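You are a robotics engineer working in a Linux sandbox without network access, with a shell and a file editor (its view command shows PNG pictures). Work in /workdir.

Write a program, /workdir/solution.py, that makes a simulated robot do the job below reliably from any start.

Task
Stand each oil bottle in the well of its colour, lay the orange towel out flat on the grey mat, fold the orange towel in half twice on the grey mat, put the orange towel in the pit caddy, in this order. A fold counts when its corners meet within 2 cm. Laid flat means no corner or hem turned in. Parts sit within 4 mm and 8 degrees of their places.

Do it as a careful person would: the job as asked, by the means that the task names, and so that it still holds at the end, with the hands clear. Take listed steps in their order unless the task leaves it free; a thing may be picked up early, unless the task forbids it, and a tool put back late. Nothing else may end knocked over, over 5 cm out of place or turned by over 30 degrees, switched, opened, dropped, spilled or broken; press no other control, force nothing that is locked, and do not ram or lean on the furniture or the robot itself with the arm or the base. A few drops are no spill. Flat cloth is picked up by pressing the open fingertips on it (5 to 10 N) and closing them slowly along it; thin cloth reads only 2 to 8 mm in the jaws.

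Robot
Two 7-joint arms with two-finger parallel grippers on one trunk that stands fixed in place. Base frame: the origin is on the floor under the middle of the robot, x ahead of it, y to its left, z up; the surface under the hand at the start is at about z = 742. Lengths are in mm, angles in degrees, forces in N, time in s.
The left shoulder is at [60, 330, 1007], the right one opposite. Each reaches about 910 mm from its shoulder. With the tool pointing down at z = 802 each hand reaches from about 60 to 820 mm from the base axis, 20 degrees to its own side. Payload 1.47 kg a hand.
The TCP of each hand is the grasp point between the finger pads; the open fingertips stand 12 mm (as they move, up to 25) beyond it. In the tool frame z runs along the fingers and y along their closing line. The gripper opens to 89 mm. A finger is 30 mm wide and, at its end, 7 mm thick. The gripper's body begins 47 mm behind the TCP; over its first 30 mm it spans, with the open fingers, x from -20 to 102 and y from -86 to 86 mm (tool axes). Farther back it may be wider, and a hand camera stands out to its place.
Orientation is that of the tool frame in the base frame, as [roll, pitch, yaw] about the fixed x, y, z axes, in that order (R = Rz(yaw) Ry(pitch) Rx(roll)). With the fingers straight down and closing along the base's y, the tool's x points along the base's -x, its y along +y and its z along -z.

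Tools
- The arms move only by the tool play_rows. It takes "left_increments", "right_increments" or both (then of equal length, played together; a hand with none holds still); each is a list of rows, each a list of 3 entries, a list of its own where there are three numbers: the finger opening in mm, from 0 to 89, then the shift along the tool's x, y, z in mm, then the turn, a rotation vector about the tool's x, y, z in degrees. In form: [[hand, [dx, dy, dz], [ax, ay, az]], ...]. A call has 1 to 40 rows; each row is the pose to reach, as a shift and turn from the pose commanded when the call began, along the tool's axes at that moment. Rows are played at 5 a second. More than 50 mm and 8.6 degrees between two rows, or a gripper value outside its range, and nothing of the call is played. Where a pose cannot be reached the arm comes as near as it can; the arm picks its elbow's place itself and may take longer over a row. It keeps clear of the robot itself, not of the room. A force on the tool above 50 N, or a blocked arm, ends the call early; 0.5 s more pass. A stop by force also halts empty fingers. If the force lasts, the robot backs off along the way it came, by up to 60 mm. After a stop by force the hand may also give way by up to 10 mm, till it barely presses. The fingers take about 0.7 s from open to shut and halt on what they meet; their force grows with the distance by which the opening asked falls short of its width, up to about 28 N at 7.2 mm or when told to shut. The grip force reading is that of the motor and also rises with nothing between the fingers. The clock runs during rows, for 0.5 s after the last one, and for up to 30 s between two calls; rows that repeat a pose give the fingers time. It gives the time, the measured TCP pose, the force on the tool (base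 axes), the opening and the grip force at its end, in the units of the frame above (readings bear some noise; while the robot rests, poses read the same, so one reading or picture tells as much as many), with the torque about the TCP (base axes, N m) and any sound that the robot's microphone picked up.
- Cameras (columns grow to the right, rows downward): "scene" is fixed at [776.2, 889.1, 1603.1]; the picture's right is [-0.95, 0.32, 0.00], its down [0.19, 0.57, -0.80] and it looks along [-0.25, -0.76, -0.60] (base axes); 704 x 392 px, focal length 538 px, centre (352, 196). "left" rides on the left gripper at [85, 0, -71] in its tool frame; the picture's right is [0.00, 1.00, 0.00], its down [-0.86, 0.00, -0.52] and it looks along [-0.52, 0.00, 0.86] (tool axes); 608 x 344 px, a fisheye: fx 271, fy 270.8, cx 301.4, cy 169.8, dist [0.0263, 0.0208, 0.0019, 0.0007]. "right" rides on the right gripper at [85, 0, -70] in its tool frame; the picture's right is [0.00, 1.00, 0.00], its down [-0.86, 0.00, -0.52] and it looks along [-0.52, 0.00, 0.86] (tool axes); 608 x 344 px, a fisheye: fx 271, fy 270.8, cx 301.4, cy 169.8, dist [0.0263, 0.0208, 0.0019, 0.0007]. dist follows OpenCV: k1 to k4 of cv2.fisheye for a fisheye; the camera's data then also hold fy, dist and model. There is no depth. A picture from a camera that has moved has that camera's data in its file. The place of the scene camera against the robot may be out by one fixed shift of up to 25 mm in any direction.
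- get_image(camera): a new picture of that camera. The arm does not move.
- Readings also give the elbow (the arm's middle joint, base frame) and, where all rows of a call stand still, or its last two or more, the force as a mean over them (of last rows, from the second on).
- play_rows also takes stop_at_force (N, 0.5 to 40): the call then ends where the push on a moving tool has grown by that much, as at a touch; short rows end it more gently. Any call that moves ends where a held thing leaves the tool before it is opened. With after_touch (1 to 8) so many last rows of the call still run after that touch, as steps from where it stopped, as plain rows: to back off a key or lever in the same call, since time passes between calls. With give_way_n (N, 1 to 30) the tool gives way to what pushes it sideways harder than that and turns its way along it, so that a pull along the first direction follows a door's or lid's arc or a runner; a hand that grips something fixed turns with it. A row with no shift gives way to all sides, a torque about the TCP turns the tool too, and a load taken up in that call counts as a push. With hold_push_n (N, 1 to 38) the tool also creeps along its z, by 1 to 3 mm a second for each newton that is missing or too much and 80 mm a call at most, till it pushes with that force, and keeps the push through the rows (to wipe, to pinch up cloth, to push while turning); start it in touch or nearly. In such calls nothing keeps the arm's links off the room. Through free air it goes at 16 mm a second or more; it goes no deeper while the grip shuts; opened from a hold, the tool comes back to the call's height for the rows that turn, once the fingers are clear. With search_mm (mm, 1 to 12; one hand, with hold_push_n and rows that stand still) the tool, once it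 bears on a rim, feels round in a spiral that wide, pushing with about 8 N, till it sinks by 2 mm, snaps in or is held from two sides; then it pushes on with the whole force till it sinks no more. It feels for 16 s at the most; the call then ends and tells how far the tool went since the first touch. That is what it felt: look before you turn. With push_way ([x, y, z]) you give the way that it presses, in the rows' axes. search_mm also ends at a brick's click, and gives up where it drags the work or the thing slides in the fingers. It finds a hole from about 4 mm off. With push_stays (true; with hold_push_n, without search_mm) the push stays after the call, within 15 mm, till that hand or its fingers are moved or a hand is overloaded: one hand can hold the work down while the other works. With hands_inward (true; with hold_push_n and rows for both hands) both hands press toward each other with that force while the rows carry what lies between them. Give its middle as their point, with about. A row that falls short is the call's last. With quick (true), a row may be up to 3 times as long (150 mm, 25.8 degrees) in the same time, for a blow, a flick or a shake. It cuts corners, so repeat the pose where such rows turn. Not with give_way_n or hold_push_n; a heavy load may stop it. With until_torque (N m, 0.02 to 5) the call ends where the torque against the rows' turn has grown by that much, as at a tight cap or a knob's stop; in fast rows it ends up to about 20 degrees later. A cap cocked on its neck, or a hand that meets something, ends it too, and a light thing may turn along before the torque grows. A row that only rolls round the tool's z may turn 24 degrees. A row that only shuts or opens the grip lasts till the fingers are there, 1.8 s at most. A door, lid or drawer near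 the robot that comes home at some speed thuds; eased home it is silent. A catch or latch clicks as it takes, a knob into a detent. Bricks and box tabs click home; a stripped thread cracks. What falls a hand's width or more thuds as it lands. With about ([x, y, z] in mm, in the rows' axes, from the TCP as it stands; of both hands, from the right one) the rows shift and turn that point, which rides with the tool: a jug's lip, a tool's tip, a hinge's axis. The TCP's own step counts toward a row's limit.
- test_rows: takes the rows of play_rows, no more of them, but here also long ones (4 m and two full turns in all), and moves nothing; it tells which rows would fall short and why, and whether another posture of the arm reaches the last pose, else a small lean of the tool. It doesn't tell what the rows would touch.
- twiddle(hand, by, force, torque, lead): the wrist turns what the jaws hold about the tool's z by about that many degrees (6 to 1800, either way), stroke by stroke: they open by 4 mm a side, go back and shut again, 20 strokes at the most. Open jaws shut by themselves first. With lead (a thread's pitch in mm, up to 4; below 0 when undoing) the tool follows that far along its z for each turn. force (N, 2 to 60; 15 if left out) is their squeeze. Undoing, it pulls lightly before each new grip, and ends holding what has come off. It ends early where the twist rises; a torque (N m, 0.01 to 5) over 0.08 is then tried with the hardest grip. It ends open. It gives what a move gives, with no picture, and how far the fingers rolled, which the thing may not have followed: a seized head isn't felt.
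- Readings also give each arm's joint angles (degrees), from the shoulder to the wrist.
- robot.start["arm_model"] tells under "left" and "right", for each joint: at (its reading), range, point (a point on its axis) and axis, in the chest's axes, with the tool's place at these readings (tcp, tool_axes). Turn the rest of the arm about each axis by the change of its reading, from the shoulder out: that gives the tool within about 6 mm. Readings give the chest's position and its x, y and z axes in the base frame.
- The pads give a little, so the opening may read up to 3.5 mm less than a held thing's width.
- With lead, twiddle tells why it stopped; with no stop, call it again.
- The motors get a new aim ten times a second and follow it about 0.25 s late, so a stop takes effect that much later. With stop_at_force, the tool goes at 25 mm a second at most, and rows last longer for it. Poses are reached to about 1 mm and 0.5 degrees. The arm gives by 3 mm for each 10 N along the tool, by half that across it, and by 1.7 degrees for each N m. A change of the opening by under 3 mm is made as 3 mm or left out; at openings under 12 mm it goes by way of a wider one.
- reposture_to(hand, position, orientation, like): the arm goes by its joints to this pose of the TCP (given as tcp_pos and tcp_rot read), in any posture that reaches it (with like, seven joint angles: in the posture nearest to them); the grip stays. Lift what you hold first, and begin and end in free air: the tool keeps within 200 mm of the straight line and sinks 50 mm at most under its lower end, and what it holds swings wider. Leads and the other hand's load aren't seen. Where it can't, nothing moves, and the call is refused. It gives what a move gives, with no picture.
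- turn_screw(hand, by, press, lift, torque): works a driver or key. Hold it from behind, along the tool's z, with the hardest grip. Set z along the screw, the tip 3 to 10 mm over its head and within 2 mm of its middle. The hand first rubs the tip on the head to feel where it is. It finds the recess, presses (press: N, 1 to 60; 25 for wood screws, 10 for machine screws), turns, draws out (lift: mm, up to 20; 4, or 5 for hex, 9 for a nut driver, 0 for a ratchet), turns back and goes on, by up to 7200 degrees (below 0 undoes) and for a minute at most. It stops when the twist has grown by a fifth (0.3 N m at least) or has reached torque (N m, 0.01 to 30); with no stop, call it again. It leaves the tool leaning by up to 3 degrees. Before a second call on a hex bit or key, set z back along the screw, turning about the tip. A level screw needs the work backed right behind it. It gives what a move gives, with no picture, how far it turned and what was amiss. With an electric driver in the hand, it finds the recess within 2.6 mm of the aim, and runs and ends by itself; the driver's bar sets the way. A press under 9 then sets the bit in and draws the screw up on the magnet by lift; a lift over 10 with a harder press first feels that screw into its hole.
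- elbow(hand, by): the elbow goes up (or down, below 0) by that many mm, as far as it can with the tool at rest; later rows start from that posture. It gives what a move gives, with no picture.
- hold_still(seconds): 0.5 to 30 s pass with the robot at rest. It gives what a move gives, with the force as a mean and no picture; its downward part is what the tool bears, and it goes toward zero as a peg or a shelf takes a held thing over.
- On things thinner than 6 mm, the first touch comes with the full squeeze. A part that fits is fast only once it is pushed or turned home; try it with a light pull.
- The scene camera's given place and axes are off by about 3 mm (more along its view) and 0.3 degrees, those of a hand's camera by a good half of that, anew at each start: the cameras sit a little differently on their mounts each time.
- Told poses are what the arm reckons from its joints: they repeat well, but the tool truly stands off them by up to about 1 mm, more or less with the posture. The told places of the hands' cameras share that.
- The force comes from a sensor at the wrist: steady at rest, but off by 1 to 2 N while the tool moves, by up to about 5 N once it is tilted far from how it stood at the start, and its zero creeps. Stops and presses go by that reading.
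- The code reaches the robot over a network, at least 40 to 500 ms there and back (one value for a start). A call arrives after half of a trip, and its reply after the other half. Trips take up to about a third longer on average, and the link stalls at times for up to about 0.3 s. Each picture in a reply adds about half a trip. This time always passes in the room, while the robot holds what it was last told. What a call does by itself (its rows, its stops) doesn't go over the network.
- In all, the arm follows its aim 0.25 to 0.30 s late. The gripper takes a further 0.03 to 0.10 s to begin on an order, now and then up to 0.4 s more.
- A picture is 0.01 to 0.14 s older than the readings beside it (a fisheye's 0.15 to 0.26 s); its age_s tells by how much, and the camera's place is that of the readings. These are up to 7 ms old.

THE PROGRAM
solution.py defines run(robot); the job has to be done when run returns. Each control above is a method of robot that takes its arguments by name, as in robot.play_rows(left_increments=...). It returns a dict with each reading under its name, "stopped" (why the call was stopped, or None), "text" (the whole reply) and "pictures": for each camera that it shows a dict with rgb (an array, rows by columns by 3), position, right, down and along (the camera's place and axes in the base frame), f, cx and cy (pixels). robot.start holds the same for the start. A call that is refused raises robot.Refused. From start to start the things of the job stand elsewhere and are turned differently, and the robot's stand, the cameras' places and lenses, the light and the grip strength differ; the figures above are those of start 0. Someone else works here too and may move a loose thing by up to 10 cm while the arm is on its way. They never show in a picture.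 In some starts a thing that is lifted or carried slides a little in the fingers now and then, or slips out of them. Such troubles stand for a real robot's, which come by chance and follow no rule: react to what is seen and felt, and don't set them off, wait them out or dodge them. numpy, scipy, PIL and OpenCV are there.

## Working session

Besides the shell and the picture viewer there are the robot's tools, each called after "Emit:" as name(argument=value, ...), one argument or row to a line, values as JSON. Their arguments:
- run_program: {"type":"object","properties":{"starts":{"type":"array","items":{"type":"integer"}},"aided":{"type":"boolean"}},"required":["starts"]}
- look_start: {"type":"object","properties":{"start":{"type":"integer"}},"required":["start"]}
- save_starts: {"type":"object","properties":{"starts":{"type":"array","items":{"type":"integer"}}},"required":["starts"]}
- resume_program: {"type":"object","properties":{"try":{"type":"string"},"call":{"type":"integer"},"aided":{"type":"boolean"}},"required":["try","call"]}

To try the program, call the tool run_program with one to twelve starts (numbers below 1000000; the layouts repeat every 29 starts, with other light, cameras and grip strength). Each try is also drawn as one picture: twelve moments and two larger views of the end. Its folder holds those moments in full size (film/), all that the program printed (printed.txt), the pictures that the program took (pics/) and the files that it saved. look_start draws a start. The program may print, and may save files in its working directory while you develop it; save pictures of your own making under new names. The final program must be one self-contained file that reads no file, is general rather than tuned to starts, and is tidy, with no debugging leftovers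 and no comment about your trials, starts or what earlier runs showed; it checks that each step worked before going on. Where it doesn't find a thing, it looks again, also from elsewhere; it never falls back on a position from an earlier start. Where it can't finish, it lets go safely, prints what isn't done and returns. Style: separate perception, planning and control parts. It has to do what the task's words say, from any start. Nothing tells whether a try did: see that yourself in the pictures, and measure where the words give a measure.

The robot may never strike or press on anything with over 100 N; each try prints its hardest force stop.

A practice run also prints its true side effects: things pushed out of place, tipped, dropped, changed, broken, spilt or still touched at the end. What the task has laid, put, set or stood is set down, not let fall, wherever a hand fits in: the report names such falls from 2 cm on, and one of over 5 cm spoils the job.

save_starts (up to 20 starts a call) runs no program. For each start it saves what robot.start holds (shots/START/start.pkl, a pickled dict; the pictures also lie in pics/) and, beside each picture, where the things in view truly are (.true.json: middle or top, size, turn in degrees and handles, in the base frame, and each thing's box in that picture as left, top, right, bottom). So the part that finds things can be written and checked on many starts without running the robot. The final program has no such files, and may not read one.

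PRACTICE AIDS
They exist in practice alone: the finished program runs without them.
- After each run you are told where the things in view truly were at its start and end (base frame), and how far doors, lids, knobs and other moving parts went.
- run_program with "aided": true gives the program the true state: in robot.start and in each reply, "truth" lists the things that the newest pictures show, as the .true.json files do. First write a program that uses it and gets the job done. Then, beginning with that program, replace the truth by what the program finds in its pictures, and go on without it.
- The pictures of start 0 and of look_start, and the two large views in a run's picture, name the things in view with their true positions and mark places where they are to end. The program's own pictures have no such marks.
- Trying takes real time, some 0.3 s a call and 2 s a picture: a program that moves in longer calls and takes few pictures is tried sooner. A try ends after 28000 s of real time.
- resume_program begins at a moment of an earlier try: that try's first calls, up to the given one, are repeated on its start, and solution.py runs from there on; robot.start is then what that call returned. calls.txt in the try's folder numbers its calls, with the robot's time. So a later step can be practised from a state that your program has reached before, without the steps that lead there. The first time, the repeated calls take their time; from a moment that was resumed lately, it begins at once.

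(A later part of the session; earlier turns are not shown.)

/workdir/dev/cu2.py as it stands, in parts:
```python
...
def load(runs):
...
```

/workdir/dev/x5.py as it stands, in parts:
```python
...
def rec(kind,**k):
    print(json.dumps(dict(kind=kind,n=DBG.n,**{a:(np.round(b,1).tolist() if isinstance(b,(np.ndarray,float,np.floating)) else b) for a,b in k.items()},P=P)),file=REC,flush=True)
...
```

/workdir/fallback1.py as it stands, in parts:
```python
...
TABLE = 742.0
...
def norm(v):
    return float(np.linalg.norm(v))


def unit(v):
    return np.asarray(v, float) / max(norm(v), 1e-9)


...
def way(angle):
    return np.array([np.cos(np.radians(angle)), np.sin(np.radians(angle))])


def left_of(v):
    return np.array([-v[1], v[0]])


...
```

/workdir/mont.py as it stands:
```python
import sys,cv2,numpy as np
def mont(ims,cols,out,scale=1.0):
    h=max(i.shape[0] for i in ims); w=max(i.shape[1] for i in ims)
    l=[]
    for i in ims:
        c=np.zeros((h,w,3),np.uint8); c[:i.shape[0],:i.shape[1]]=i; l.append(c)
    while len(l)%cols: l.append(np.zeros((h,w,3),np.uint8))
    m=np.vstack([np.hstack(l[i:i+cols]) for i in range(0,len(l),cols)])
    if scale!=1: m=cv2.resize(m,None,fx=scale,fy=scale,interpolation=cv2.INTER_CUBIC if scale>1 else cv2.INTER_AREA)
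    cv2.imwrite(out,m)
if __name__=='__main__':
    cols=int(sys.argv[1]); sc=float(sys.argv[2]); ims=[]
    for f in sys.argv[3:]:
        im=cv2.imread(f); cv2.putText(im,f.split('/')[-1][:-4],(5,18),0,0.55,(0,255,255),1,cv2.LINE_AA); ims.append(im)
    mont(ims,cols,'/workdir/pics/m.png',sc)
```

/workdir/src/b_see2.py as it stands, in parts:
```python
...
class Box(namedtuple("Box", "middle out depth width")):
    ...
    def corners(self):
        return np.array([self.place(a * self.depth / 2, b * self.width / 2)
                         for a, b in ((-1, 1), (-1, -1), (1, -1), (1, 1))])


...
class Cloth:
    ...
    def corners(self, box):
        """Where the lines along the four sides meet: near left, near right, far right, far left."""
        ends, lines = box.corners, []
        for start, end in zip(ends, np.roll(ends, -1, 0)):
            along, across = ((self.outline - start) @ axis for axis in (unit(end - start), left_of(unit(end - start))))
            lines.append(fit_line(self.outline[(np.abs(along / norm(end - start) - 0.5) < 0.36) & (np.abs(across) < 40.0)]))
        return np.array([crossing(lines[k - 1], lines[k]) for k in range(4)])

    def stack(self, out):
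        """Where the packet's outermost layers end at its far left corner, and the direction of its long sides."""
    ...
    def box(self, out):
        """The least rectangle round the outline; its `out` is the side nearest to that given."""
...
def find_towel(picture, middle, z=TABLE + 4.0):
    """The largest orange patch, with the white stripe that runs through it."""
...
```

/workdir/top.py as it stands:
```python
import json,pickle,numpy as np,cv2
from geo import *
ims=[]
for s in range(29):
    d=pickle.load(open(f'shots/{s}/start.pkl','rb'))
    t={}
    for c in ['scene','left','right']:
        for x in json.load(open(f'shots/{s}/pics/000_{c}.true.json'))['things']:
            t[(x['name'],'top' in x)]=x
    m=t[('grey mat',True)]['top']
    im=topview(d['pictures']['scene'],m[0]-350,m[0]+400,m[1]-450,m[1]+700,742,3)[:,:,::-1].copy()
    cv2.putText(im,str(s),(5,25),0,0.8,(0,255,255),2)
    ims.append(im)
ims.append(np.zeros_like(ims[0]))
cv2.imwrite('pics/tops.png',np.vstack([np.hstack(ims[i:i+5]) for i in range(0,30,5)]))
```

```bash
cd /workdir; grep -ho "P.update([^)]*)" dev/*.py | sort | uniq -c | cut -c1-200; grep -n "P\['" src_bak*/*.py | cut -c1-200 | head -30; cat dev/e80.py dev/e81.py dev/e84.py dev/e85.py dev/e86.py | cut -c1-260
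```

```text
      1 P.update(bite3=float(rng.choice([47,53])
      1 P.update(bite3=float(rng.choice([48,58])
      1 P.update(dict(lean1=65.,skew1=.6)
      1 P.update(dict(leans=(65.,0.)
      1 P.update(grip2=float(rng.choice([0,6])
      1 P.update(grip3=float(rng.choice([0,12])
      1 P.update(lean1=float(rng.choice([55,68])
      1 P.update(phi=0.,leans=(65.,0.)
src_bak3/c_plan3.py:16:    middle, across = corners.mean(0) + P['bias1'] * box.out, unit(3.0 * unit(corners[3] - corners[2]) + left_of(box.out))
src_bak3/c_plan3.py:39:            for hand, sign, lean in (("left", 1.0, P['lean1']), ("right", -1.0, 0.0))})
src_bak3/c_plan3.py:56:    over, bite = left_of(out), P['bite2']
src_bak3/c_plan3.py:57:    start, end = corner - P['back2'] * out, P['end2'] - bite
src_bak3/c_plan3.py:58:    pinch = edge_pinch(start, over, bite, P['tilt2'], P['scoop2'], -90.0)
src_bak3/c_plan3.py:61:    return pinch, [{"right": by_fingertip(pose_at(start + along * over + P['skew2'] * along / end * out, TABLE + z, pinch.pose.yaw, 0.0, -lean * over))}
src_bak3/c_plan3.py:75:    pinches = (edge_pinch(corner, way(heading(out) - 135.0), P['bite3'], P['tilt3'], P['scoop3'], turn) for turn in (90.0, -90.0))
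src_bak3/c_plan3.py:106:    return [{"left": within_reach("left", pose_at(corner + (P['bite3'] - 4.0) * inward + along * diagonal, TABLE + z,
src_bak3/c_plan3.py:112:    lean = P['tilt3'] + P['scoop3']
src_bak3/c_plan3.py:119:    a, z = P['lean3'], P['z3']
src_bak3/c_plan3.py:122:        (35.0, 65.0, a), (0.0, z + 12.0, P['end3']), (-20.0, z, P['end3'])))
src_bak3/e_towel.py:209:        P['w2'] = self.arms.width('right')
src_bak3/e_towel.py:222:        P['w3'] = self.arms.width('left')
src_bak3/e_towel.py:227:        P['hang'](legs)
src_bak4/c_plan3.py:39:            for hand, sign, lean in (("left", 1.0, P['lean1']), ("right", -1.0, 0.0))})
src_bak4/c_plan3.py:57:    over, bite = left_of(out), P['bite2']
src_bak4/c_plan3.py:58:    start, end = corner - P['back2'] * out, P['end2'] - bite
src_bak4/c_plan3.py:59:    pinch = edge_pinch(start, over, bite, P['tilt2'], P['scoop2'], -90.0)
src_bak4/c_plan3.py:62:    return pinch, [{"right": by_fingertip(pose_at(start + along * over + P['skew2'] * along / end * out, TABLE + z, pinch.pose.yaw, 0.0, -lean * over))}
src_bak4/c_plan3.py:76:    pinches = (edge_pinch(corner - P['aside3'] * left_of(out), -out, P['bite3'], P['tilt3'], P['scoop3'], turn, tip)
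src_bak4/c_plan3.py:111:    grip = corner - (P['bite3'] + 2.0) * out - P['aside3'] * left_of(out)
src_bak4/c_plan3.py:118:    lean = P['tilt3'] + P['scoop3']
src_bak4/c_plan3.py:124:    z, drag = P['z3'], P['drag3']
src_bak4/e_towel.py:209:        P['w2'] = self.arms.width('right')
src_bak4/e_towel.py:224:        P['w3'] = self.arms.width('left')
src_bak5/c_plan3.py:39:            for hand, sign, lean in (("left", 1.0, P['lean1']), ("right", -1.0, 0.0))})
src_bak5/c_plan3.py:57:    over, bite = left_of(out), P['bite2']
src_bak5/c_plan3.py:58:    start, end = corner - P['back2'] * out, P['end2'] - bite
src_bak5/c_plan3.py:59:    pinch = edge_pinch(start, over, bite, P['tilt2'], P['scoop2'], -90.0)
src_bak5/c_plan3.py:62:    return pinch, [{"right": by_fingertip(pose_at(start + along * over + P['skew2'] * along / end * out, TABLE + z, pinch.pose.yaw, 0.0, -lean * over))}
def tray_looks(A,B,T):
    cad=B.caddy
    T.cloth=find_towel(A.look('left',view_pose('left',cad.tray,280.)),cad.tray,TABLE+14)
    return T.cloth.box(cad.inward).out
def run(robot):
    rng=np.random.default_rng(int(abs(robot.start['left_tcp_pos'][0]*10+robot.start['right_tcp_pos'][1]*1000)))
    A=Arms(robot)
    A.unwind('right',rest_pose('right')); A.unwind('left',rest_pose('left'))
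    B=Bottles(A); B.stand_all()
    T=Towel(A,B); T.find_mat(); xy=T.mat.place(100.,400.)
    for rep in range(2):
      P.update(grip2=float(rng.choice([0,6])))
      n0=DBG.n; T.spread(xy); ids=order(); rec('flat',ids=ids,c=cs()[ids],pics=DBG.n-n0,t=A.reading['time'])
      try:
        T.fold_across(); rec('one',ids=ids,c=cs()[ids]); T.fold_along(); rec('two',ids=ids,c=cs()[ids]); print('F%.0f'%worst(ids),end=' ')
        closeups(A,T,T.mat.out); rec('close',ids=ids,c=cs()[ids])
        if worst(ids)>35: xy=T.cloth.middle; continue
        before=cs()[ids]; out0=T.cloth.box(T.mat.out).out
        B.survey()
        cad=B.caddy; T.stow(cad.tray+90.*cad.inward+72.*left_of(cad.inward),cad.inward)
        out=tray_looks(A,B,T)
        rec('stow',k=2,ids=ids,before=before,out0=np.array(heading(out0)),out=np.array(heading(out)),c=cs()[ids],tray=cad.tray,inw=np.array(heading(cad.inward))); print('S%.0f'%worst(ids),end=' ')
        closeups(A,T,out); rec('close',ids=ids,c=cs()[ids]); xy=cad.tray
        if A.reading['time']>1100: break
      except Setback as e: print('setback',e,end=' '); rec('setback'); xy=T.draw()
def run(robot):
    A,B,T=setup(robot,(678,102,78),(615,-155))
    T.look(T.mat.place(230,0)); ids=order(); print('ids',ids)
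    T.fold_across(); c=cs()[ids]; print('BA',iv((c[1]-c[0])[:2]),'CD',iv((c[2]-c[3])[:2]),size(T))
    A.travel({'right':rest_pose('right')})
    for force,grip,inset,d in ((3,0,(25,25),10),(3,0,(25,25),-10),(5,40,(35,25),10),(5,40,(35,25),-10),(2,0,(20,60),10),(2,0,(20,60),-10),(2,60,(45,25),10)):
        c=cs()[ids][:,:2]
        if d>0: drag(T,ids,'left',c[1]-inset,np.array([0.,d]),force,grip,-90. if grip else 0.)
        else: drag(T,ids,'left',c[2]-np.array(inset)*[1,-1],np.array([0.,d]),force,grip,-90. if grip else 0.)
def plan_fold_edge(room,cloth,kind,bite):
    box=cloth.box(room.mat.out); nl,nr,_,_=cloth.corners(box); across=unit(nl-nr); out=-left_of(across); options=[]
    for hand,xy in zip(HANDS,(nl-24.*across,nr+24.*across)):
        xy=xy+MARGIN*out
        if kind=='edge': ps=[edge_pinch(xy,out,bite,0.,turn,8.) for turn in (90.,-90.)]
        else: ps=[pinch_at(hand,xy+(bite-9.)/2*out,heading(across)+turn,bite+9.) for turn in (0.,180.)]
        options.append([(awkwardness(room,hand,p.pose),p) for p in ps])
    plans=[(c+m,{'left':a,'right':b}) for (c,a),(m,b) in product(*options) if gap_between({'left':a.pose,'right':b.pose})>18.]
    return min(plans,key=lambda e:e[0])[1]
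def relay(T,kind,bite,leans):
    T.take(plan_fold_edge(T.room,T.cloth,kind,bite),10.)
    w=[T.arms.width(h) for h in HANDS]
    up,down=plan_doubling(T.room,T.poses(),leans)
    T.carry(up); T.arms.wait(1.); T.carry(down,step=15.); T.let_go(HANDS,30.)
    T.look(middle_of(down[-1])+TOWEL_LENGTH/4*T.mat.out,330.,TABLE+6.)
    return w
def run(robot):
    A,B,T=setup(robot,(678,102,78),(615,-155))
    T.look(T.mat.place(230.,0.)); ids=order()
    T.fold_across(); print('first',one(ids,T))
    for kind,bite,leans in (('edge',30.,(0.,0.)),('edge',30.,(65.,0.)),('edge',30.,(0.,65.)),('mid',30.,(0.,0.)),('mid',30.,(65.,0.)),('mid',30.,(0.,65.))):
        t=A.reading['time']
        try: w=relay(T,kind,bite,leans); print(kind,bite,leans,w,one(ids,T),round(A.reading['time']-t))
        except Setback as e: print(kind,e); T.let_go(HANDS); T.look(T.cloth.middle,330.,TABLE+6.); print(one(ids,T))
def run(robot):
    M=('mid','mid')
    series(robot,(0.,0.),[(M,(30.,30.),(0.,0.))]*3+[(M,(22.,22.),(0.,0.))]*3+[(M,(40.,40.),(0.,0.))]*3)
def run(robot):
    A,B,T=setup(robot,(678,102,78),(615,-155))
    T.look(T.mat.place(230.,0.)); ids=order()
    first2(T,(0.,0.),-14.,True); print('first',one(ids,T))
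    T.fold_along(); print(stack(ids))
```

```bash
cd /workdir; cat dev/show.py; ls runs | grep -E "^08[0-9]" | tr '\n' ' '; ls runs/087_start575951 | head -20; grep -n "hold_push_n': 12" runs/087_start*/log.txt | grep " l" | cut -c1-150 | awk '{print $1,$3,$5,$12,$13}' | head -80
```

```text
import sys,glob,pickle,os; sys.path.insert(0,'/workdir'); os.chdir('/tmp')
from solution import *
from mont import mont
def show(f,half=(230,230),step=1.3,label=None,pinch=None):
    d=pickle.load(open(f,'rb')); p=d['pic']; t=[t for t in d['truth'] if t['name']=='orange towel']
    c=find_towel(p,p['position'][:2]); mid=c.middle if c else p['position'][:2]
    plan=Plan(p,mid,half,746,step)
    im=np.clip(plan.rgb[...,::-1]*255*0.85/np.percentile(plan.value,97)*(0.5+0.5*plan.seen[...,None]),0,255).astype(np.uint8)[::-1,::-1].copy()
    def px(q): k=(np.asarray(q)[:2]-plan.origin)/plan.step; return (int(im.shape[1]-1-k[1]),int(im.shape[0]-1-k[0]))
    txt=label or f.split('runs/')[1].replace('start','').replace('/v_',' ')[:-9]
    if c:
        for q in c.outline[::2]: cv2.circle(im,px(q),0,(0,255,0),-1)
        for k in c.tips(): cv2.putText(im,f'{k.angle:.0f}',px(k.xy-18*k.inward+[-5,10]),0,0.4,(0,255,0),1,cv2.LINE_AA)
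        b=c.box([1,0]); txt+=f' {c.spread:.2f} {b.depth:.0f}x{b.width:.0f}'+('' if c.whole else ' CUT')
    if t:
        txt+=f" o{t[0]['lies_open']}"
        for i,q in enumerate(t[0]['own_corners']):
            q=np.array(q); z=q[2]; q=p['position']+(q-p['position'])*(746-p['position'][2])/(q[2]-p['position'][2])
            cv2.circle(im,px(q),2,(255,0,0),-1); cv2.putText(im,f'{i}'+(f':{z-742:.0f}' if z>748 else ''),px(q),0,0.45,(255,255,0),1,cv2.LINE_AA)
    for h,(q,yaw,lean) in (pinch or {}).items():
        q=np.array(q[:2]); cv2.line(im,px(q-25*way(yaw+90)),px(q+25*way(yaw+90)),(0,0,0) if h=='left' else (255,0,0),2)
    cv2.putText(im,txt,(3,14),0,0.45,(0,255,255),1,cv2.LINE_AA); return im
if __name__=='__main__':
    mont([show('/workdir/'+f) for f in sys.argv[2:]],int(sys.argv[1]),'/workdir/pics/m.png',1)
080_start114942 080_start130576 080_start245288 080_start430037 080_start451673 080_start473702 080_start543800 080_start62857 080_start726039 080_start728692 080_start765275 080_start808192 081_start543800 082_start163568 082_start346004 082_start56639 082_start639317 082_start702274 082_start771643 082_start796840 082_start809710 082_start814277 082_start823078 082_start83553 082_start89932 083_start310007 084_start543800 085_start543800 086_start543800 087_start230414 087_start461150 087_start467853 087_start575951 087_start688240 087_start755787 087_start853159 087_start880499 087_start883704 087_start923985 087_start975839 087_start977820 calls.txt
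film
film.png
log.txt
pics
printed.txt
rec.txt
solution.py
v_01_left.pkl
v_02_left.pkl
v_03_left.pkl
v_04_left.pkl
v_05_left.pkl
v_06_left.pkl
v_07_left.pkl
v_08_left.pkl
v_09_left.pkl
v_10_left.pkl
v_11_left.pkl
v_12_left.pkl
runs/087_start230414/log.txt:328: 579.7 l5 w67.6/4.5 q[14,
runs/087_start230414/log.txt:329: 582.5 l10 w16.3/9.2 q[13,
runs/087_start230414/log.txt:617: 1117.6 l5 w68.4/4.1 q[13,
runs/087_start230414/log.txt:618: 1121.1 l10 w18.0/12.6 q[12,
runs/087_start461150/log.txt:236: 348.9 l5 w68.0/4.4 q[18,
runs/087_start461150/log.txt:237: 352.0 l10 w15.9/16.5 q[17,
runs/087_start461150/log.txt:496: 847.0 l5 w66.8/5.3 q[19,
runs/087_start461150/log.txt:497: 850.1 l10 w16.4/17.9 q[18,
runs/087_start467853/log.txt:325: 558.1 l5 w68.0/4.4 q[26,
runs/087_start467853/log.txt:326: 561.3 l10 w16.8/17.7 q[26,
runs/087_start575951/log.txt:249: 402.7 l5 w66.4/4.0 q[23,
runs/087_start575951/log.txt:250: 405.9 l10 w17.2/17.3 q[23,
runs/087_start575951/log.txt:455: 803.9 l5 w67.2/4.4 q[22,
runs/087_start575951/log.txt:456: 807.0 l10 w16.8/14.4 q[22,
runs/087_start575951/log.txt:633: 1151.5 l5 w66.4/4.8 q[22,
runs/087_start575951/log.txt:634: 1154.6 l10 w18.0/18.2 q[22,
runs/087_start688240/log.txt:641: 1190.5 l5 w68.0/4.1 q[36,
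runs/087_start688240/log.txt:642: 1193.1 l10 w16.7/15.6 q[36,
runs/087_start755787/log.txt:355: 665.6 l5 w67.2/3.6 q[21,
runs/087_start755787/log.txt:356: 669.0 l10 w18.0/14.4 q[20,
runs/087_start755787/log.txt:584: 1174.7 l5 w67.2/4.5 q[21,
runs/087_start755787/log.txt:585: 1178.0 l10 w17.6/14.6 q[20,
runs/087_start853159/log.txt:270: 485.8 l5 w67.7/5.1 q[24,
runs/087_start853159/log.txt:271: 489.1 l10 w17.3/18.2 q[23,
runs/087_start853159/log.txt:566: 1115.2 l5 w67.3/4.7 q[24,
runs/087_start853159/log.txt:567: 1118.0 l10 w16.3/17.9 q[22,
runs/087_start880499/log.txt:353: 599.7 l5 w67.5/4.7 q[20,
runs/087_start880499/log.txt:354: 602.4 l10 w14.8/14.7 q[19,
runs/087_start883704/log.txt:302: 503.1 l5 w66.9/4.2 q[14,
runs/087_start883704/log.txt:303: 506.4 l10 w16.8/17.6 q[13,
runs/087_start883704/log.txt:554: 987.2 l5 w66.4/3.6 q[14,
runs/087_start883704/log.txt:555: 990.4 l10 w17.9/18.7 q[12,
runs/087_start923985/log.txt:328: 525.7 l5 w66.7/4.7 q[10,
runs/087_start923985/log.txt:329: 528.4 l10 w16.4/16.0 q[9,
runs/087_start923985/log.txt:555: 940.6 l5 w66.7/4.2 q[12,
runs/087_start923985/log.txt:556: 943.2 l10 w16.0/13.0 q[12,
runs/087_start975839/log.txt:273: 434.4 l5 w67.2/4.3 q[25,
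runs/087_start975839/log.txt:274: 437.5 l10 w16.0/17.2 q[24,
runs/087_start977820/log.txt:445: 796.8 l5 w68.4/5.1 q[19,
runs/087_start977820/log.txt:446: 799.4 l10 w17.2/17.3 q[18,
```

```bash
cd /workdir; cat > dev/an10.py <<'EOF'
import sys,glob,json,pickle; sys.path.insert(0,'/workdir/dev')
from show import *
def dent(cl,corner=None):
    hull=cv2.convexHull(np.float32(cl.outline))
    d=np.array([cv2.pointPolygonTest(hull,(float(x),float(y)),True) for x,y in cl.outline])
    if corner is not None: d=d[np.linalg.norm(cl.outline-corner,axis=1)<110]
    return d.max()
rows=[]
for run in sys.argv[1:]:
  for f in sorted(glob.glob(f'/workdir/runs/{run}*/rec.txt')):
    R=[json.loads(l) for l in open(f)]
    pic=lambda n:pickle.load(open(glob.glob(f[:-7]+f"v_{n:02d}_*")[0],'rb'))['pic']
    for i,r in enumerate(R):
        if r['kind'] not in('two','stow'): continue
        c=np.array(r['c']); w=max(norm((a-b)[:2]) for a,b in combinations(c,2))
        out=way(r['inw']) if r['kind']=='stow' else way(0.)
        cl=find_towel(pic(r['n']),c[:,:2].mean(0),TABLE+(14 if r['kind']=='stow' else 12))
        b=cl.box(out); corner,o=cl.stack(out); M=np.array([o,left_of(o)]).T; v=(corner-c[:,:2])@M
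        rows.append((r['kind'],w,f"{f[-11:-8]} {r['n']} {r['kind']} w{w:.0f} {b.depth:.0f}x{b.width:.0f} fill {cl.area/b.depth/b.width:.3f} dent {dent(cl,corner):.1f}/{dent(cl):.1f} {'' if cl.whole else 'CUT'} "+' '.join(n+'(%d,%d)'%tuple(np.round(x)) for n,x in zip('ABCD',v))))
for r in sorted(rows): print(r[2])
EOF
python dev/an10.py 080 082 087
```

```text
004 29 stow w12 180x138 fill 0.918 dent 3.5/3.5  A(10,7) B(8,-3) C(-2,2) D(6,3)
275 45 stow w13 199x140 fill 0.946 dent 2.7/9.0  A(14,14) B(10,12) C(11,9) D(16,22)
159 32 stow w14 198x141 fill 0.924 dent 3.1/3.8  A(4,10) B(1,1) C(-2,-2) D(0,10)
159 49 stow w14 193x141 fill 0.951 dent 3.1/3.1  A(-1,11) B(-2,3) C(-2,-3) D(0,10)
840 53 stow w14 193x141 fill 0.933 dent 2.9/3.7  A(14,25) B(13,20) C(7,12) D(8,26)
951 55 stow w14 198x137 fill 0.931 dent 1.9/3.7  A(2,15) B(6,12) C(0,3) D(6,16)
150 47 stow w15 194x139 fill 0.949 dent 3.8/3.8 CUT A(3,19) B(-3,11) C(-3,5) D(0,19)
820 37 stow w16 197x139 fill 0.925 dent 2.5/10.5  A(8,13) B(-4,3) C(-2,1) D(8,11)
275 33 stow w16 197x139 fill 0.953 dent 4.8/4.8  A(7,7) B(2,7) C(5,5) D(8,21)
704 49 stow w16 188x138 fill 0.918 dent 4.9/7.1  A(15,4) B(0,-1) C(0,-1) D(1,12)
839 36 stow w16 200x142 fill 0.926 dent 2.4/3.7  A(15,8) B(5,6) C(7,3) D(9,19)
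039 30 stow w16 194x141 fill 0.924 dent 3.5/5.7  A(-3,21) B(-5,8) C(-1,4) D(3,14)
704 35 stow w17 189x135 fill 0.919 dent 3.1/7.1  A(7,9) B(-2,-5) C(-2,3) D(10,6)
277 33 stow w17 182x137 fill 0.911 dent 8.2/8.2  A(10,9) B(-3,7) C(-4,3) D(8,15)
414 44 stow w17 187x136 fill 0.934 dent 4.1/4.2  A(3,17) B(0,0) C(-2,4) D(2,9)
985 46 stow w17 193x140 fill 0.936 dent 2.5/3.7  A(2,20) B(-2,9) C(-2,3) D(1,14)
078 39 stow w17 187x142 fill 0.929 dent 2.8/6.1  A(6,19) B(3,6) C(0,3) D(4,10)
277 52 stow w17 188x130 fill 0.941 dent 2.1/5.1  A(6,11) B(-4,-3) C(-5,3) D(12,3)
710 33 stow w17 180x134 fill 0.942 dent 2.3/3.7  A(1,9) B(13,-2) C(-3,1) D(1,9)
951 43 stow w17 190x140 fill 0.925 dent 5.2/6.8  A(12,16) B(8,6) C(1,3) D(5,10)
692 44 stow w17 192x135 fill 0.942 dent 3.6/3.6  A(1,12) B(1,4) C(2,4) D(9,20)
853 34 stow w17 193x142 fill 0.937 dent 2.6/3.0  A(0,15) B(-3,2) C(1,11) D(8,16)
857 45 stow w18 188x133 fill 0.927 dent 3.6/6.3  A(17,9) B(2,0) C(3,0) D(5,16)
277 36 stow w18 189x140 fill 0.935 dent 2.2/4.0  A(9,9) B(-2,7) C(-4,3) D(9,16)
840 50 stow w18 185x143 fill 0.920 dent 4.2/5.2  A(8,14) B(4,9) C(-1,3) D(1,21)
192 32 stow w18 191x141 fill 0.929 dent 4.7/7.2 CUT A(6,25) B(6,13) C(6,8) D(21,18)
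673 32 stow w18 197x144 fill 0.927 dent 2.8/5.3  A(0,19) B(-3,6) C(3,1) D(8,10)
240 52 stow w19 192x140 fill 0.925 dent 3.8/5.0  A(12,11) B(6,-2) C(2,13) D(3,17)
710 36 stow w19 196x140 fill 0.930 dent 2.4/6.1  A(13,19) B(19,2) C(6,6) D(6,12)
288 47 stow w19 193x135 fill 0.904 dent 5.2/5.7  A(10,8) B(-4,9) C(-2,6) D(4,24)
277 55 stow w19 194x138 fill 0.892 dent 4.1/6.2  A(12,11) B(-4,1) C(-3,5) D(14,3)
568 33 stow w19 198x146 fill 0.914 dent 2.3/7.1  A(14,18) B(3,4) C(6,1) D(14,10)
568 48 stow w19 197x141 fill 0.923 dent 5.3/6.7  A(12,9) B(20,-3) C(3,7) D(7,5)
568 30 stow w19 183x140 fill 0.912 dent 3.5/4.4  A(-1,22) B(-3,9) C(-5,3) D(3,12)
576 30 stow w19 195x138 fill 0.907 dent 6.5/8.1  A(10,13) B(3,7) C(5,10) D(11,24)
985 32 stow w20 196x145 fill 0.918 dent 2.7/6.6  A(2,22) B(-4,17) C(5,2) D(13,19)
078 42 stow w20 188x145 fill 0.914 dent 3.7/6.1  A(12,19) B(5,5) C(2,2) D(4,11)
274 28 stow w20 187x136 fill 0.929 dent 4.0/4.4  A(8,11) B(-3,13) C(-3,2) D(-2,22)
274 31 stow w20 201x142 fill 0.918 dent 4.0/6.3 CUT A(12,18) B(1,22) C(3,8) D(1,28)
414 30 stow w20 196x142 fill 0.927 dent 3.9/3.9  A(10,19) B(-1,11) C(2,3) D(0,23)
787 39 stow w20 197x155 fill 0.873 dent 15.1/18.9  A(14,26) B(1,16) C(-1,24) D(5,36)
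643 47 stow w22 196x136 fill 0.915 dent 2.7/5.2  A(-2,13) B(7,11) C(8,0) D(3,21)
643 50 stow w22 199x140 fill 0.919 dent 3.7/3.9  A(5,17) B(7,14) C(9,5) D(3,26)
840 36 stow w22 196x138 fill 0.922 dent 5.5/5.5  A(-1,13) B(15,-2) C(3,11) D(0,14)
553 50 stow w23 186x141 fill 0.905 dent 7.1/7.1  A(1,20) B(6,-2) C(-2,14) D(3,20)
004 32 stow w23 195x136 fill 0.908 dent 4.9/5.5  A(21,7) B(9,4) C(-2,11) D(2,7)
639 51 stow w24 190x135 fill 0.936 dent 3.1/4.7  A(1,19) B(18,2) C(0,4) D(1,4)
553 53 stow w24 188x145 fill 0.891 dent 8.1/8.1  A(5,25) B(3,1) C(0,18) D(2,25)
787 54 stow w24 196x138 fill 0.925 dent 3.5/5.5 CUT A(12,9) B(6,3) C(2,11) D(4,27)
499 38 stow w24 199x142 fill 0.891 dent 4.1/4.1  A(24,13) B(3,19) C(0,11) D(2,22)
673 45 stow w25 198x140 fill 0.928 dent 2.7/4.5 CUT A(10,18) B(2,13) C(2,-2) D(18,16)
643 35 stow w25 201x139 fill 0.922 dent 6.4/6.4  A(-4,17) B(4,19) C(15,3) D(5,26)
004 46 stow w25 197x138 fill 0.921 dent 5.0/5.0  A(-4,22) B(15,6) C(4,5) D(3,6)
643 32 stow w26 199x139 fill 0.914 dent 3.7/3.7  A(4,8) B(7,14) C(10,-1) D(3,24)
857 29 stow w26 193x136 fill 0.909 dent 3.8/6.3  A(25,0) B(5,-1) C(2,3) D(6,18)
692 30 stow w26 194x139 fill 0.904 dent 5.0/5.0  A(23,5) B(-2,5) C(-3,7) D(3,21)
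274 52 stow w26 197x141 fill 0.909 dent 6.0/6.4  A(-4,21) B(12,9) C(15,3) D(19,16)
568 45 stow w26 187x134 fill 0.930 dent 3.8/3.8  A(-1,8) B(19,-8) C(-4,5) D(-4,3)
639 48 stow w26 190x137 fill 0.956 dent 3.2/3.2  A(-3,18) B(18,2) C(-1,6) D(0,7)
192 52 stow w27 191x137 fill 0.910 dent 4.7/4.7  A(22,8) B(1,8) C(-4,5) D(5,17)
274 49 stow w27 192x136 fill 0.898 dent 5.8/5.8  A(-9,16) B(8,2) C(12,-1) D(16,14)
553 33 stow w28 188x135 fill 0.914 dent 3.5/5.4  A(-3,18) B(15,-3) C(-3,10) D(12,9)
004 43 stow w28 191x135 fill 0.933 dent 4.8/4.8  A(-5,14) B(18,-1) C(2,2) D(1,4)
840 39 stow w28 200x137 fill 0.928 dent 4.3/4.4  A(1,21) B(21,2) C(7,15) D(3,14)
800 54 stow w29 208x139 fill 0.850 dent 11.3/11.3  A(22,5) B(-7,6) C(-5,-1) D(11,15)
553 36 stow w29 197x139 fill 0.927 dent 3.7/5.8  A(-2,23) B(16,-1) C(0,9) D(10,9)
317 48 stow w32 190x143 fill 0.842 dent 11.0/11.5  A(4,15) B(25,5) C(22,2) D(-2,22)
702 55 stow w35 196x147 fill 0.861 dent 4.0/6.8  A(22,28) B(-5,6) C(1,0) D(3,13)
288 34 stow w36 184x146 fill 0.844 dent 8.3/8.3  A(32,16) B(0,12) C(-4,11) D(8,23)
951 29 stow w69 202x151 fill 0.850 dent 2.9/5.2  A(69,4) B(1,15) C(0,2) D(3,16)
702 33 stow w90 187x165 fill 0.872 dent 3.7/7.6  A(61,63) B(-5,2) C(2,-3) D(4,13)
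039 45 stow w99 188x159 fill 0.842 dent 5.1/6.2  A(75,59) B(-2,-3) C(-1,0) D(4,8)
037 41 stow w112 194x174 fill 0.822 dent 4.9/6.2  A(74,78) B(-5,-1) C(1,-1) D(4,20)
800 34 stow w113 188x180 fill 0.836 dent 16.3/19.4  A(17,108) B(-3,-3) C(-4,-3) D(5,14)
159 29 two w13 197x138 fill 0.925 dent 2.9/4.4  A(4,12) B(0,4) C(-2,1) D(1,10)
499 35 two w13 198x143 fill 0.935 dent 1.6/3.7  A(3,12) B(0,8) C(1,1) D(3,14)
839 33 two w13 198x139 fill 0.933 dent 2.6/2.6  A(8,12) B(4,8) C(3,0) D(6,12)
704 46 two w14 192x139 fill 0.933 dent 2.6/4.7  A(1,8) B(-4,1) C(-2,-3) D(0,11)
037 55 two w15 202x142 fill 0.925 dent 1.4/5.7  A(10,14) B(4,7) C(1,4) D(6,18)
159 46 two w15 192x142 fill 0.925 dent 3.1/7.1  A(-2,16) B(-1,9) C(-2,1) D(-1,12)
820 34 two w16 199x143 fill 0.923 dent 1.7/3.4  A(7,15) B(-1,6) C(-2,2) D(7,12)
951 26 two w16 196x138 fill 0.936 dent 2.8/2.8  A(6,14) B(-1,8) C(1,0) D(0,16)
704 32 two w16 189x134 fill 0.963 dent 2.5/2.5  A(4,9) B(-2,-6) C(-4,2) D(6,8)
288 31 two w17 197x140 fill 0.931 dent 1.9/4.5  A(11,6) B(1,3) C(2,2) D(9,17)
277 50 two w17 197x135 fill 0.930 dent 5.5/5.9  A(6,11) B(0,-4) C(-1,2) D(14,6)
414 41 two w17 195x139 fill 0.946 dent 3.5/6.1  A(3,13) B(2,-4) C(1,2) D(5,7)
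673 29 two w17 192x141 fill 0.941 dent 1.0/3.8  A(2,19) B(-3,6) C(0,2) D(7,14)
274 47 two w17 191x137 fill 0.942 dent 1.8/4.5  A(0,6) B(-3,3) C(0,-1) D(1,16)
288 44 two w17 199x139 fill 0.922 dent 2.0/3.7  A(7,2) B(-2,3) C(1,0) D(5,17)
192 29 two w17 196x145 fill 0.932 dent 1.7/2.3  A(3,18) B(0,7) C(-1,5) D(8,20)
150 44 two w18 198x149 fill 0.917 dent 3.1/4.8  A(8,18) B(3,10) C(3,1) D(9,11)
576 27 two w18 193x135 fill 0.936 dent 1.8/2.9  A(1,5) B(-3,-3) C(2,-1) D(5,13)
787 36 two w18 190x135 fill 0.954 dent 2.2/3.0  A(6,8) B(-2,-5) C(-2,4) D(6,11)
853 31 two w18 189x138 fill 0.957 dent 3.3/4.6  A(8,10) B(1,-2) C(1,7) D(9,14)
078 37 two w18 193x144 fill 0.945 dent 3.5/7.1  A(6,19) B(4,8) C(-1,2) D(10,9)
150 28 two w18 197x144 fill 0.939 dent 1.3/4.5  A(15,17) B(7,9) C(6,2) D(13,18)
857 42 two w18 203x139 fill 0.924 dent 1.9/3.5  A(11,0) B(3,2) C(0,0) D(4,17)
787 51 two w18 187x135 fill 0.949 dent 1.1/3.1  A(3,3) B(0,0) C(-1,-1) D(7,16)
192 49 two w18 204x140 fill 0.919 dent 2.9/2.9  A(11,7) B(3,3) C(-3,5) D(11,17)
702 52 two w18 202x139 fill 0.926 dent 1.2/5.6  A(14,3) B(3,1) C(0,1) D(3,18)
951 40 two w19 195x141 fill 0.936 dent 4.8/11.5  A(8,15) B(4,7) C(-3,0) D(5,7)
702 30 two w19 201x142 fill 0.932 dent 1.6/3.0  A(15,6) B(1,3) C(-1,-1) D(4,17)
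800 31 two w19 203x136 fill 0.923 dent 1.9/4.1  A(16,3) B(7,-1) C(1,1) D(11,17)
985 43 two w19 191x143 fill 0.933 dent 1.9/5.6  A(-1,18) B(0,6) C(-1,-1) D(2,11)
951 52 two w19 192x141 fill 0.942 dent 3.9/3.9  A(3,9) B(7,10) C(-2,1) D(1,20)
277 31 two w19 190x145 fill 0.922 dent 2.7/4.4  A(10,13) B(-2,8) C(-4,3) D(9,17)
039 27 two w20 191x138 fill 0.941 dent 1.1/3.3  A(0,7) B(-4,-1) C(2,0) D(7,16)
568 28 two w20 190x143 fill 0.922 dent 1.3/7.1  A(-3,18) B(-6,6) C(-3,-1) D(4,17)
274 26 two w20 193x140 fill 0.937 dent 2.2/2.3  A(3,10) B(-4,10) C(-1,0) D(-1,20)
414 27 two w20 204x142 fill 0.925 dent 2.3/3.0  A(13,15) B(2,10) C(4,1) D(4,21)
240 49 two w20 190x140 fill 0.945 dent 2.0/5.3  A(12,10) B(6,-4) C(1,10) D(2,16)
039 42 two w20 192x138 fill 0.950 dent 4.8/5.7  A(5,3) B(1,-5) C(-2,0) D(5,15)
275 30 two w20 198x136 fill 0.938 dent 1.7/3.6  A(6,1) B(2,0) C(-1,0) D(3,20)
840 48 two w20 194x145 fill 0.929 dent 6.2/7.3  A(3,8) B(-2,6) C(6,0) D(10,20)
985 29 two w21 199x142 fill 0.931 dent 1.7/5.3  A(10,18) B(2,13) C(0,0) D(8,18)
037 38 two w21 196x139 fill 0.931 dent 2.2/7.2  A(11,9) B(2,3) C(1,4) D(3,24)
692 41 two w21 191x137 fill 0.949 dent 3.3/5.2  A(1,5) B(4,-4) C(1,2) D(6,17)
839 49 two w21 196x141 fill 0.925 dent 2.0/4.5  A(12,20) B(-3,17) C(2,1) D(16,18)
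240 29 two w21 195x138 fill 0.938 dent 2.1/5.0  A(19,8) B(0,-1) C(0,0) D(4,13)
553 48 two w22 190x143 fill 0.924 dent 2.2/6.0  A(-3,20) B(4,-1) C(-1,13) D(7,18)
004 26 two w22 190x136 fill 0.942 dent 3.4/3.7  A(-2,12) B(11,-6) C(1,4) D(9,9)
275 42 two w22 194x139 fill 0.926 dent 2.8/2.9  A(6,2) B(2,-2) C(0,1) D(3,20)
692 27 two w22 202x134 fill 0.918 dent 4.0/4.9  A(12,-2) B(4,-3) C(-1,4) D(5,19)
710 31 two w22 190x139 fill 0.925 dent 2.2/6.9  A(-3,8) B(17,-2) C(-2,0) D(6,5)
857 26 two w22 203x137 fill 0.931 dent 3.2/3.2  A(11,-1) B(8,-4) C(1,0) D(3,17)
643 45 two w23 196x144 fill 0.931 dent 2.1/2.7  A(2,6) B(13,8) C(11,0) D(2,21)
673 42 two w23 192x146 fill 0.926 dent 2.5/7.9  A(0,23) B(-3,15) C(3,1) D(11,23)
800 51 two w24 199x139 fill 0.929 dent 2.2/3.6  A(11,7) B(4,3) C(0,1) D(21,13)
643 30 two w25 200x142 fill 0.925 dent 2.6/5.9  A(5,6) B(9,14) C(12,1) D(2,24)
576 41 two w26 192x138 fill 0.924 dent 1.8/2.6  A(7,-5) B(1,-3) C(0,1) D(4,21)
004 41 two w28 199x143 fill 0.907 dent 3.3/5.5  A(-1,11) B(25,-1) C(-2,2) D(8,5)
553 31 two w28 192x137 fill 0.927 dent 3.6/3.6  A(-6,19) B(13,-3) C(-1,9) D(10,14)
568 43 two w28 196x138 fill 0.917 dent 5.4/5.4  A(-6,11) B(16,-7) C(-4,6) D(-1,4)
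639 45 two w29 202x144 fill 0.922 dent 2.1/7.7  A(1,17) B(25,1) C(2,4) D(2,7)
317 46 two w29 204x139 fill 0.927 dent 4.9/5.4  A(-2,12) B(26,4) C(22,2) D(2,16)
840 34 two w30 201x142 fill 0.921 dent 5.5/7.6  A(-2,16) B(21,-3) C(9,14) D(4,18)
499 49 two w31 198x142 fill 0.918 dent 1.7/6.3  A(6,11) B(-1,0) C(-1,12) D(17,24)
710 45 two w31 205x138 fill 0.917 dent 2.5/5.8  A(3,7) B(28,-5) C(10,-1) D(0,8)
317 25 two w34 198x143 fill 0.906 dent 2.5/6.1  A(-3,18) B(23,-3) C(0,4) D(9,4)
853 45 two w50 193x140 fill 0.939 dent 4.8/8.9  A(10,13) B(21,5) C(46,47) D(7,15)
078 28 two w63 194x143 fill 0.921 dent 4.5/4.7  A(1,13) B(15,-2) C(49,51) D(9,5)
639 28 two w85 200x138 fill 0.928 dent 3.6/3.7  A(4,7) B(1,1) C(67,55) D(7,14)
820 46 two w95 200x141 fill 0.933 dent 3.6/4.8  A(10,14) B(2,10) C(-2,1) D(9,95)
```

```bash
cd /workdir; cat > dev/an11.py <<'EOF'
import sys,glob,json,pickle; sys.path.insert(0,'/workdir/dev')
from show import *
rows=[]
for run in sys.argv[1:]:
  for f in sorted(glob.glob(f'/workdir/runs/{run}*/rec.txt')):
    R=[json.loads(l) for l in open(f)]
    pic=lambda n:pickle.load(open(glob.glob(f[:-7]+f"v_{n:02d}_*")[0],'rb'))['pic']
    for i,r in enumerate(R):
        if r['kind']!='one': continue
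        c1=np.array(r['c'])[:,:2]
        cl=find_towel(pic(r['n']),c1.mean(0)-[90,0],TABLE+6); box=cl.box(way(0.)); q=cl.corners(box); out=box.out; M=np.array([out,left_of(out)]).T
        ba,cd=(c1[1]-c1[0])@M,(c1[2]-c1[3])@M
        w=max(norm((a-b)[:2]) for a,b in combinations(np.array(R[i+1]['c']),2)) if R[i+1]['kind']=='two' else -1
        far=norm(q[3]-q[2])
        rows.append((far,f"{f[-11:-8]} {r['n']} far {far:.0f} {box.depth:.0f}x{box.width:.0f} L{norm(q[3]-q[0]):.0f} R{norm(q[2]-q[1]):.0f} fill {cl.area/box.depth/box.width:.3f} BA({ba[0]:.0f},{ba[1]:.0f}) CD({cd[0]:.0f},{cd[1]:.0f}) w{w:.0f}"))
for r in sorted(rows): print(r[1])
EOF
python dev/an11.py 080 082 087
```

```text
274 25 far 259 191x260 L189 R190 fill 0.980 BA(6,0) CD(8,0) w20
275 29 far 260 193x261 L189 R192 fill 0.978 BA(4,1) CD(13,1) w20
275 41 far 260 194x262 L191 R192 fill 0.974 BA(4,4) CD(11,2) w22
857 41 far 261 194x262 L193 R190 fill 0.979 BA(7,-3) CD(8,-2) w18
692 26 far 261 195x262 L193 R192 fill 0.975 BA(8,1) CD(13,0) w22
951 51 far 261 188x263 L183 R187 fill 0.971 BA(-5,-3) CD(9,-2) w19
576 40 far 262 194x261 L190 R191 fill 0.973 BA(6,-2) CD(10,-2) w26
288 43 far 262 196x264 L193 R194 fill 0.974 BA(8,-2) CD(10,0) w17
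643 44 far 262 188x262 L182 R187 fill 0.975 BA(-11,-2) CD(-7,-1) w23
985 28 far 262 194x264 L193 R189 fill 0.974 BA(8,5) CD(9,2) w21
800 50 far 262 195x263 L193 R188 fill 0.963 BA(8,4) CD(24,2) w24
820 45 far 262 194x263 L193 R189 fill 0.974 BA(8,4) CD(5,3) w95
800 30 far 262 193x263 L190 R188 fill 0.970 BA(9,4) CD(14,3) w19
787 50 far 262 192x262 L187 R191 fill 0.973 BA(2,3) CD(8,4) w18
192 48 far 263 196x265 L195 R194 fill 0.982 BA(8,3) CD(15,2) w18
839 48 far 263 196x263 L192 R192 fill 0.967 BA(13,5) CD(14,3) w21
857 25 far 263 194x264 L192 R191 fill 0.976 BA(4,2) CD(7,4) w22
702 51 far 263 195x266 L192 R192 fill 0.969 BA(10,3) CD(14,5) w18
277 30 far 263 192x262 L188 R191 fill 0.978 BA(11,5) CD(19,6) w19
499 34 far 263 196x264 L189 R196 fill 0.975 BA(2,3) CD(9,4) w13
159 28 far 264 191x263 L189 R190 fill 0.975 BA(5,7) CD(12,8) w13
037 37 far 264 195x264 L195 R191 fill 0.980 BA(7,6) CD(8,5) w21
951 25 far 264 192x264 L191 R189 fill 0.974 BA(6,6) CD(6,6) w16
288 30 far 264 196x264 L192 R192 fill 0.964 BA(9,3) CD(11,4) w17
037 54 far 264 194x264 L192 R193 fill 0.983 BA(6,7) CD(12,7) w15
702 29 far 265 196x264 L194 R192 fill 0.981 BA(14,2) CD(10,2) w19
414 26 far 265 196x266 L195 R192 fill 0.974 BA(10,5) CD(8,4) w20
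274 46 far 265 187x262 L188 R180 fill 0.961 BA(3,4) CD(-5,5) w17
839 32 far 266 194x264 L191 R191 fill 0.972 BA(4,4) CD(9,7) w13
840 47 far 266 194x267 L190 R191 fill 0.975 BA(4,2) CD(8,3) w20
704 45 far 266 191x264 L189 R186 fill 0.967 BA(6,7) CD(6,8) w14
159 45 far 267 189x265 L178 R191 fill 0.961 BA(-1,6) CD(8,8) w15
039 41 far 267 192x265 L189 R190 fill 0.969 BA(4,8) CD(12,7) w20
568 27 far 267 193x267 L184 R196 fill 0.960 BA(1,12) CD(17,9) w20
710 30 far 267 192x265 L180 R191 fill 0.952 BA(-21,10) CD(12,11) w22
576 26 far 267 194x265 L188 R194 fill 0.969 BA(4,8) CD(9,8) w18
692 40 far 267 193x266 L188 R193 fill 0.970 BA(-3,8) CD(12,10) w21
820 33 far 268 197x267 L196 R190 fill 0.964 BA(8,9) CD(14,9) w16
004 40 far 268 198x267 L191 R183 fill 0.930 BA(-24,13) CD(16,10) w28
039 26 far 269 194x265 L190 R193 fill 0.969 BA(3,9) CD(9,9) w20
951 39 far 270 192x267 L190 R189 fill 0.974 BA(4,7) CD(8,8) w19
317 45 far 270 201x268 L198 R195 fill 0.964 BA(-28,7) CD(-21,12) w29
639 27 far 270 197x268 L193 R195 fill 0.969 BA(3,6) CD(10,7) w85
643 29 far 270 187x268 L184 R186 fill 0.973 BA(-4,-8) CD(-7,-7) w25
710 44 far 270 197x269 L198 R176 fill 0.918 BA(-25,14) CD(-0,12) w31
150 27 far 270 195x271 L190 R191 fill 0.958 BA(8,10) CD(11,7) w18
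985 42 far 270 191x268 L184 R191 fill 0.964 BA(-2,12) CD(10,10) w19
673 41 far 271 194x267 L190 R193 fill 0.967 BA(2,9) CD(12,9) w23
704 31 far 272 190x269 L189 R184 fill 0.956 BA(6,15) CD(15,15) w16
787 35 far 272 191x269 L189 R188 fill 0.967 BA(8,13) CD(12,15) w18
240 28 far 272 195x270 L192 R189 fill 0.962 BA(19,10) CD(11,10) w21
673 28 far 272 194x269 L189 R191 fill 0.963 BA(5,13) CD(10,14) w17
853 44 far 272 192x270 L187 R189 fill 0.950 BA(-12,8) CD(4,12) w50
639 44 far 272 198x269 L191 R185 fill 0.932 BA(-22,15) CD(9,14) w29
568 42 far 273 195x269 L189 R185 fill 0.936 BA(-21,18) CD(11,17) w28
150 43 far 273 195x270 L194 R191 fill 0.971 BA(5,8) CD(11,10) w18
853 30 far 273 191x270 L188 R189 fill 0.967 BA(7,12) CD(8,14) w18
192 28 far 274 196x271 L193 R194 fill 0.965 BA(3,10) CD(14,10) w17
078 36 far 275 195x271 L187 R194 fill 0.957 BA(2,11) CD(10,13) w18
078 27 far 275 192x274 L182 R191 fill 0.952 BA(-13,15) CD(11,15) w63
004 25 far 276 194x274 L182 R196 fill 0.946 BA(-14,16) CD(10,15) w22
277 49 far 277 191x271 L190 R188 fill 0.960 BA(5,16) CD(16,14) w17
240 48 far 278 191x272 L193 R176 fill 0.936 BA(4,14) CD(2,15) w20
414 40 far 278 195x274 L190 R192 fill 0.963 BA(2,16) CD(9,16) w17
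499 48 far 279 195x274 L195 R193 fill 0.967 BA(6,13) CD(16,13) w31
553 30 far 280 193x276 L183 R193 fill 0.940 BA(-20,20) CD(13,20) w28
553 47 far 281 193x277 L177 R196 fill 0.931 BA(-11,19) CD(13,20) w22
840 33 far 283 200x278 L195 R187 fill 0.919 BA(-22,19) CD(12,20) w30
317 24 far 284 199x277 L195 R182 fill 0.911 BA(-26,22) CD(7,20) w34
```

```bash
cd /workdir; cat > dev/an12.py <<'EOF'
import sys,glob,json,pickle; sys.path.insert(0,'/workdir/dev')
from show import *
from top import layer_edges
rows=[]
for run in sys.argv[1:]:
  for f in sorted(glob.glob(f'/workdir/runs/{run}*/rec.txt')):
    R=[json.loads(l) for l in open(f)]
    pic=lambda n:pickle.load(open(glob.glob(f[:-7]+f"v_{n:02d}_*")[0],'rb'))['pic']
    for i,r in enumerate(R):
        if r['kind']!='one' or R[i+1]['kind']!='two': continue
        c1=np.array(r['c'])[:,:2]; c2=np.array(R[i+1]['c'])[:,:2]
        cl=find_towel(pic(r['n']),c1.mean(0)-[90,0],TABLE+6); box=cl.box(way(0.)); q=cl.corners(box)
        far=norm(q[3]-q[2]); fill=cl.area/box.depth/box.width
        if fill<0.955 or far>279.5 or box.depth>199.5: continue
        w=max(norm(a-b) for a,b in combinations(c2,2))
        if w>40: continue
        c=find_towel(pic(R[i+1]['n']),c2.mean(0),TABLE+12); S,o=c.stack(way(0.)); M=np.array([o,left_of(o)]).T
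        along=unit(q[3]-q[2])
        rows.append(np.r_[(c2[0]-c1[0])@M,(q[3]-c1[0])@M,(q[2]+257*along-c1[0])@M,(S-c2[0])@M,((c2-c2[0])@M).max(0),far,w])
rows=np.array(rows); np.set_printoptions(precision=1,suppress=True,linewidth=200)
print('A moved | farleft-A | farright+257-A | S-A | true max-A | far w'); print(rows.mean(0)); print(rows.std(0))
# regress
X=np.c_[rows[:,6:8]+rows[:,0:2]-rows[:,2:4],rows[:,6:8]+rows[:,0:2]-rows[:,4:6],np.ones(len(rows))]
for k in (0,1):
    y=rows[:,8+k]; co=np.linalg.lstsq(X[:,[k,2+k,4]],y,rcond=None)[0]; print(k,co,(y-X[:,[k,2+k,4]]@co).std(),y.std())
    co=np.linalg.lstsq(X[:,[2+k,4]],y,rcond=None)[0]; print(k,co,(y-X[:,[2+k,4]]@co).std(),(y-X[:,2+k]).mean(),(y-X[:,2+k]).std())
EOF
python dev/an12.py 080 082 087
```

```text
Traceback (most recent call last):
  File "/workdir/dev/an12.py", line 3, in <module>
    from top import layer_edges
  File "/workdir/top.py", line 5, in <module>
    d=pickle.load(open(f'shots/{s}/start.pkl','rb'))
                  ~~~~^^^^^^^^^^^^^^^^^^^^^^^^^^^^^
FileNotFoundError: [Errno 2] No such file or directory: 'shots/0/start.pkl'
```

```bash
cd /workdir; sed -i '/from top import/d' dev/an12.py; python dev/an12.py 080 082 087
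```

```text
A moved | farleft-A | farright+257-A | S-A | true max-A | far w
[  1.7  -2.1   8.9  10.    9.    0.5   6.6   9.7   7.4  10.1 266.6  19.1]
[0.8 1.8 5.  5.3 4.9 3.  5.  6.4 4.3 5.6 5.  3.3]
0 [-3.6  3.8  7.6] 4.256812129610248 4.338810359812122
0 [0.  7.4] 4.337684356905447 8.098066476131295 4.9500438497396235
1 [-0.2  0.9  3. ] 3.3472480308327865 5.595609055394277
1 [0.8 4.3] 3.4623067403888297 2.9657171128416224 3.606124119742258
```

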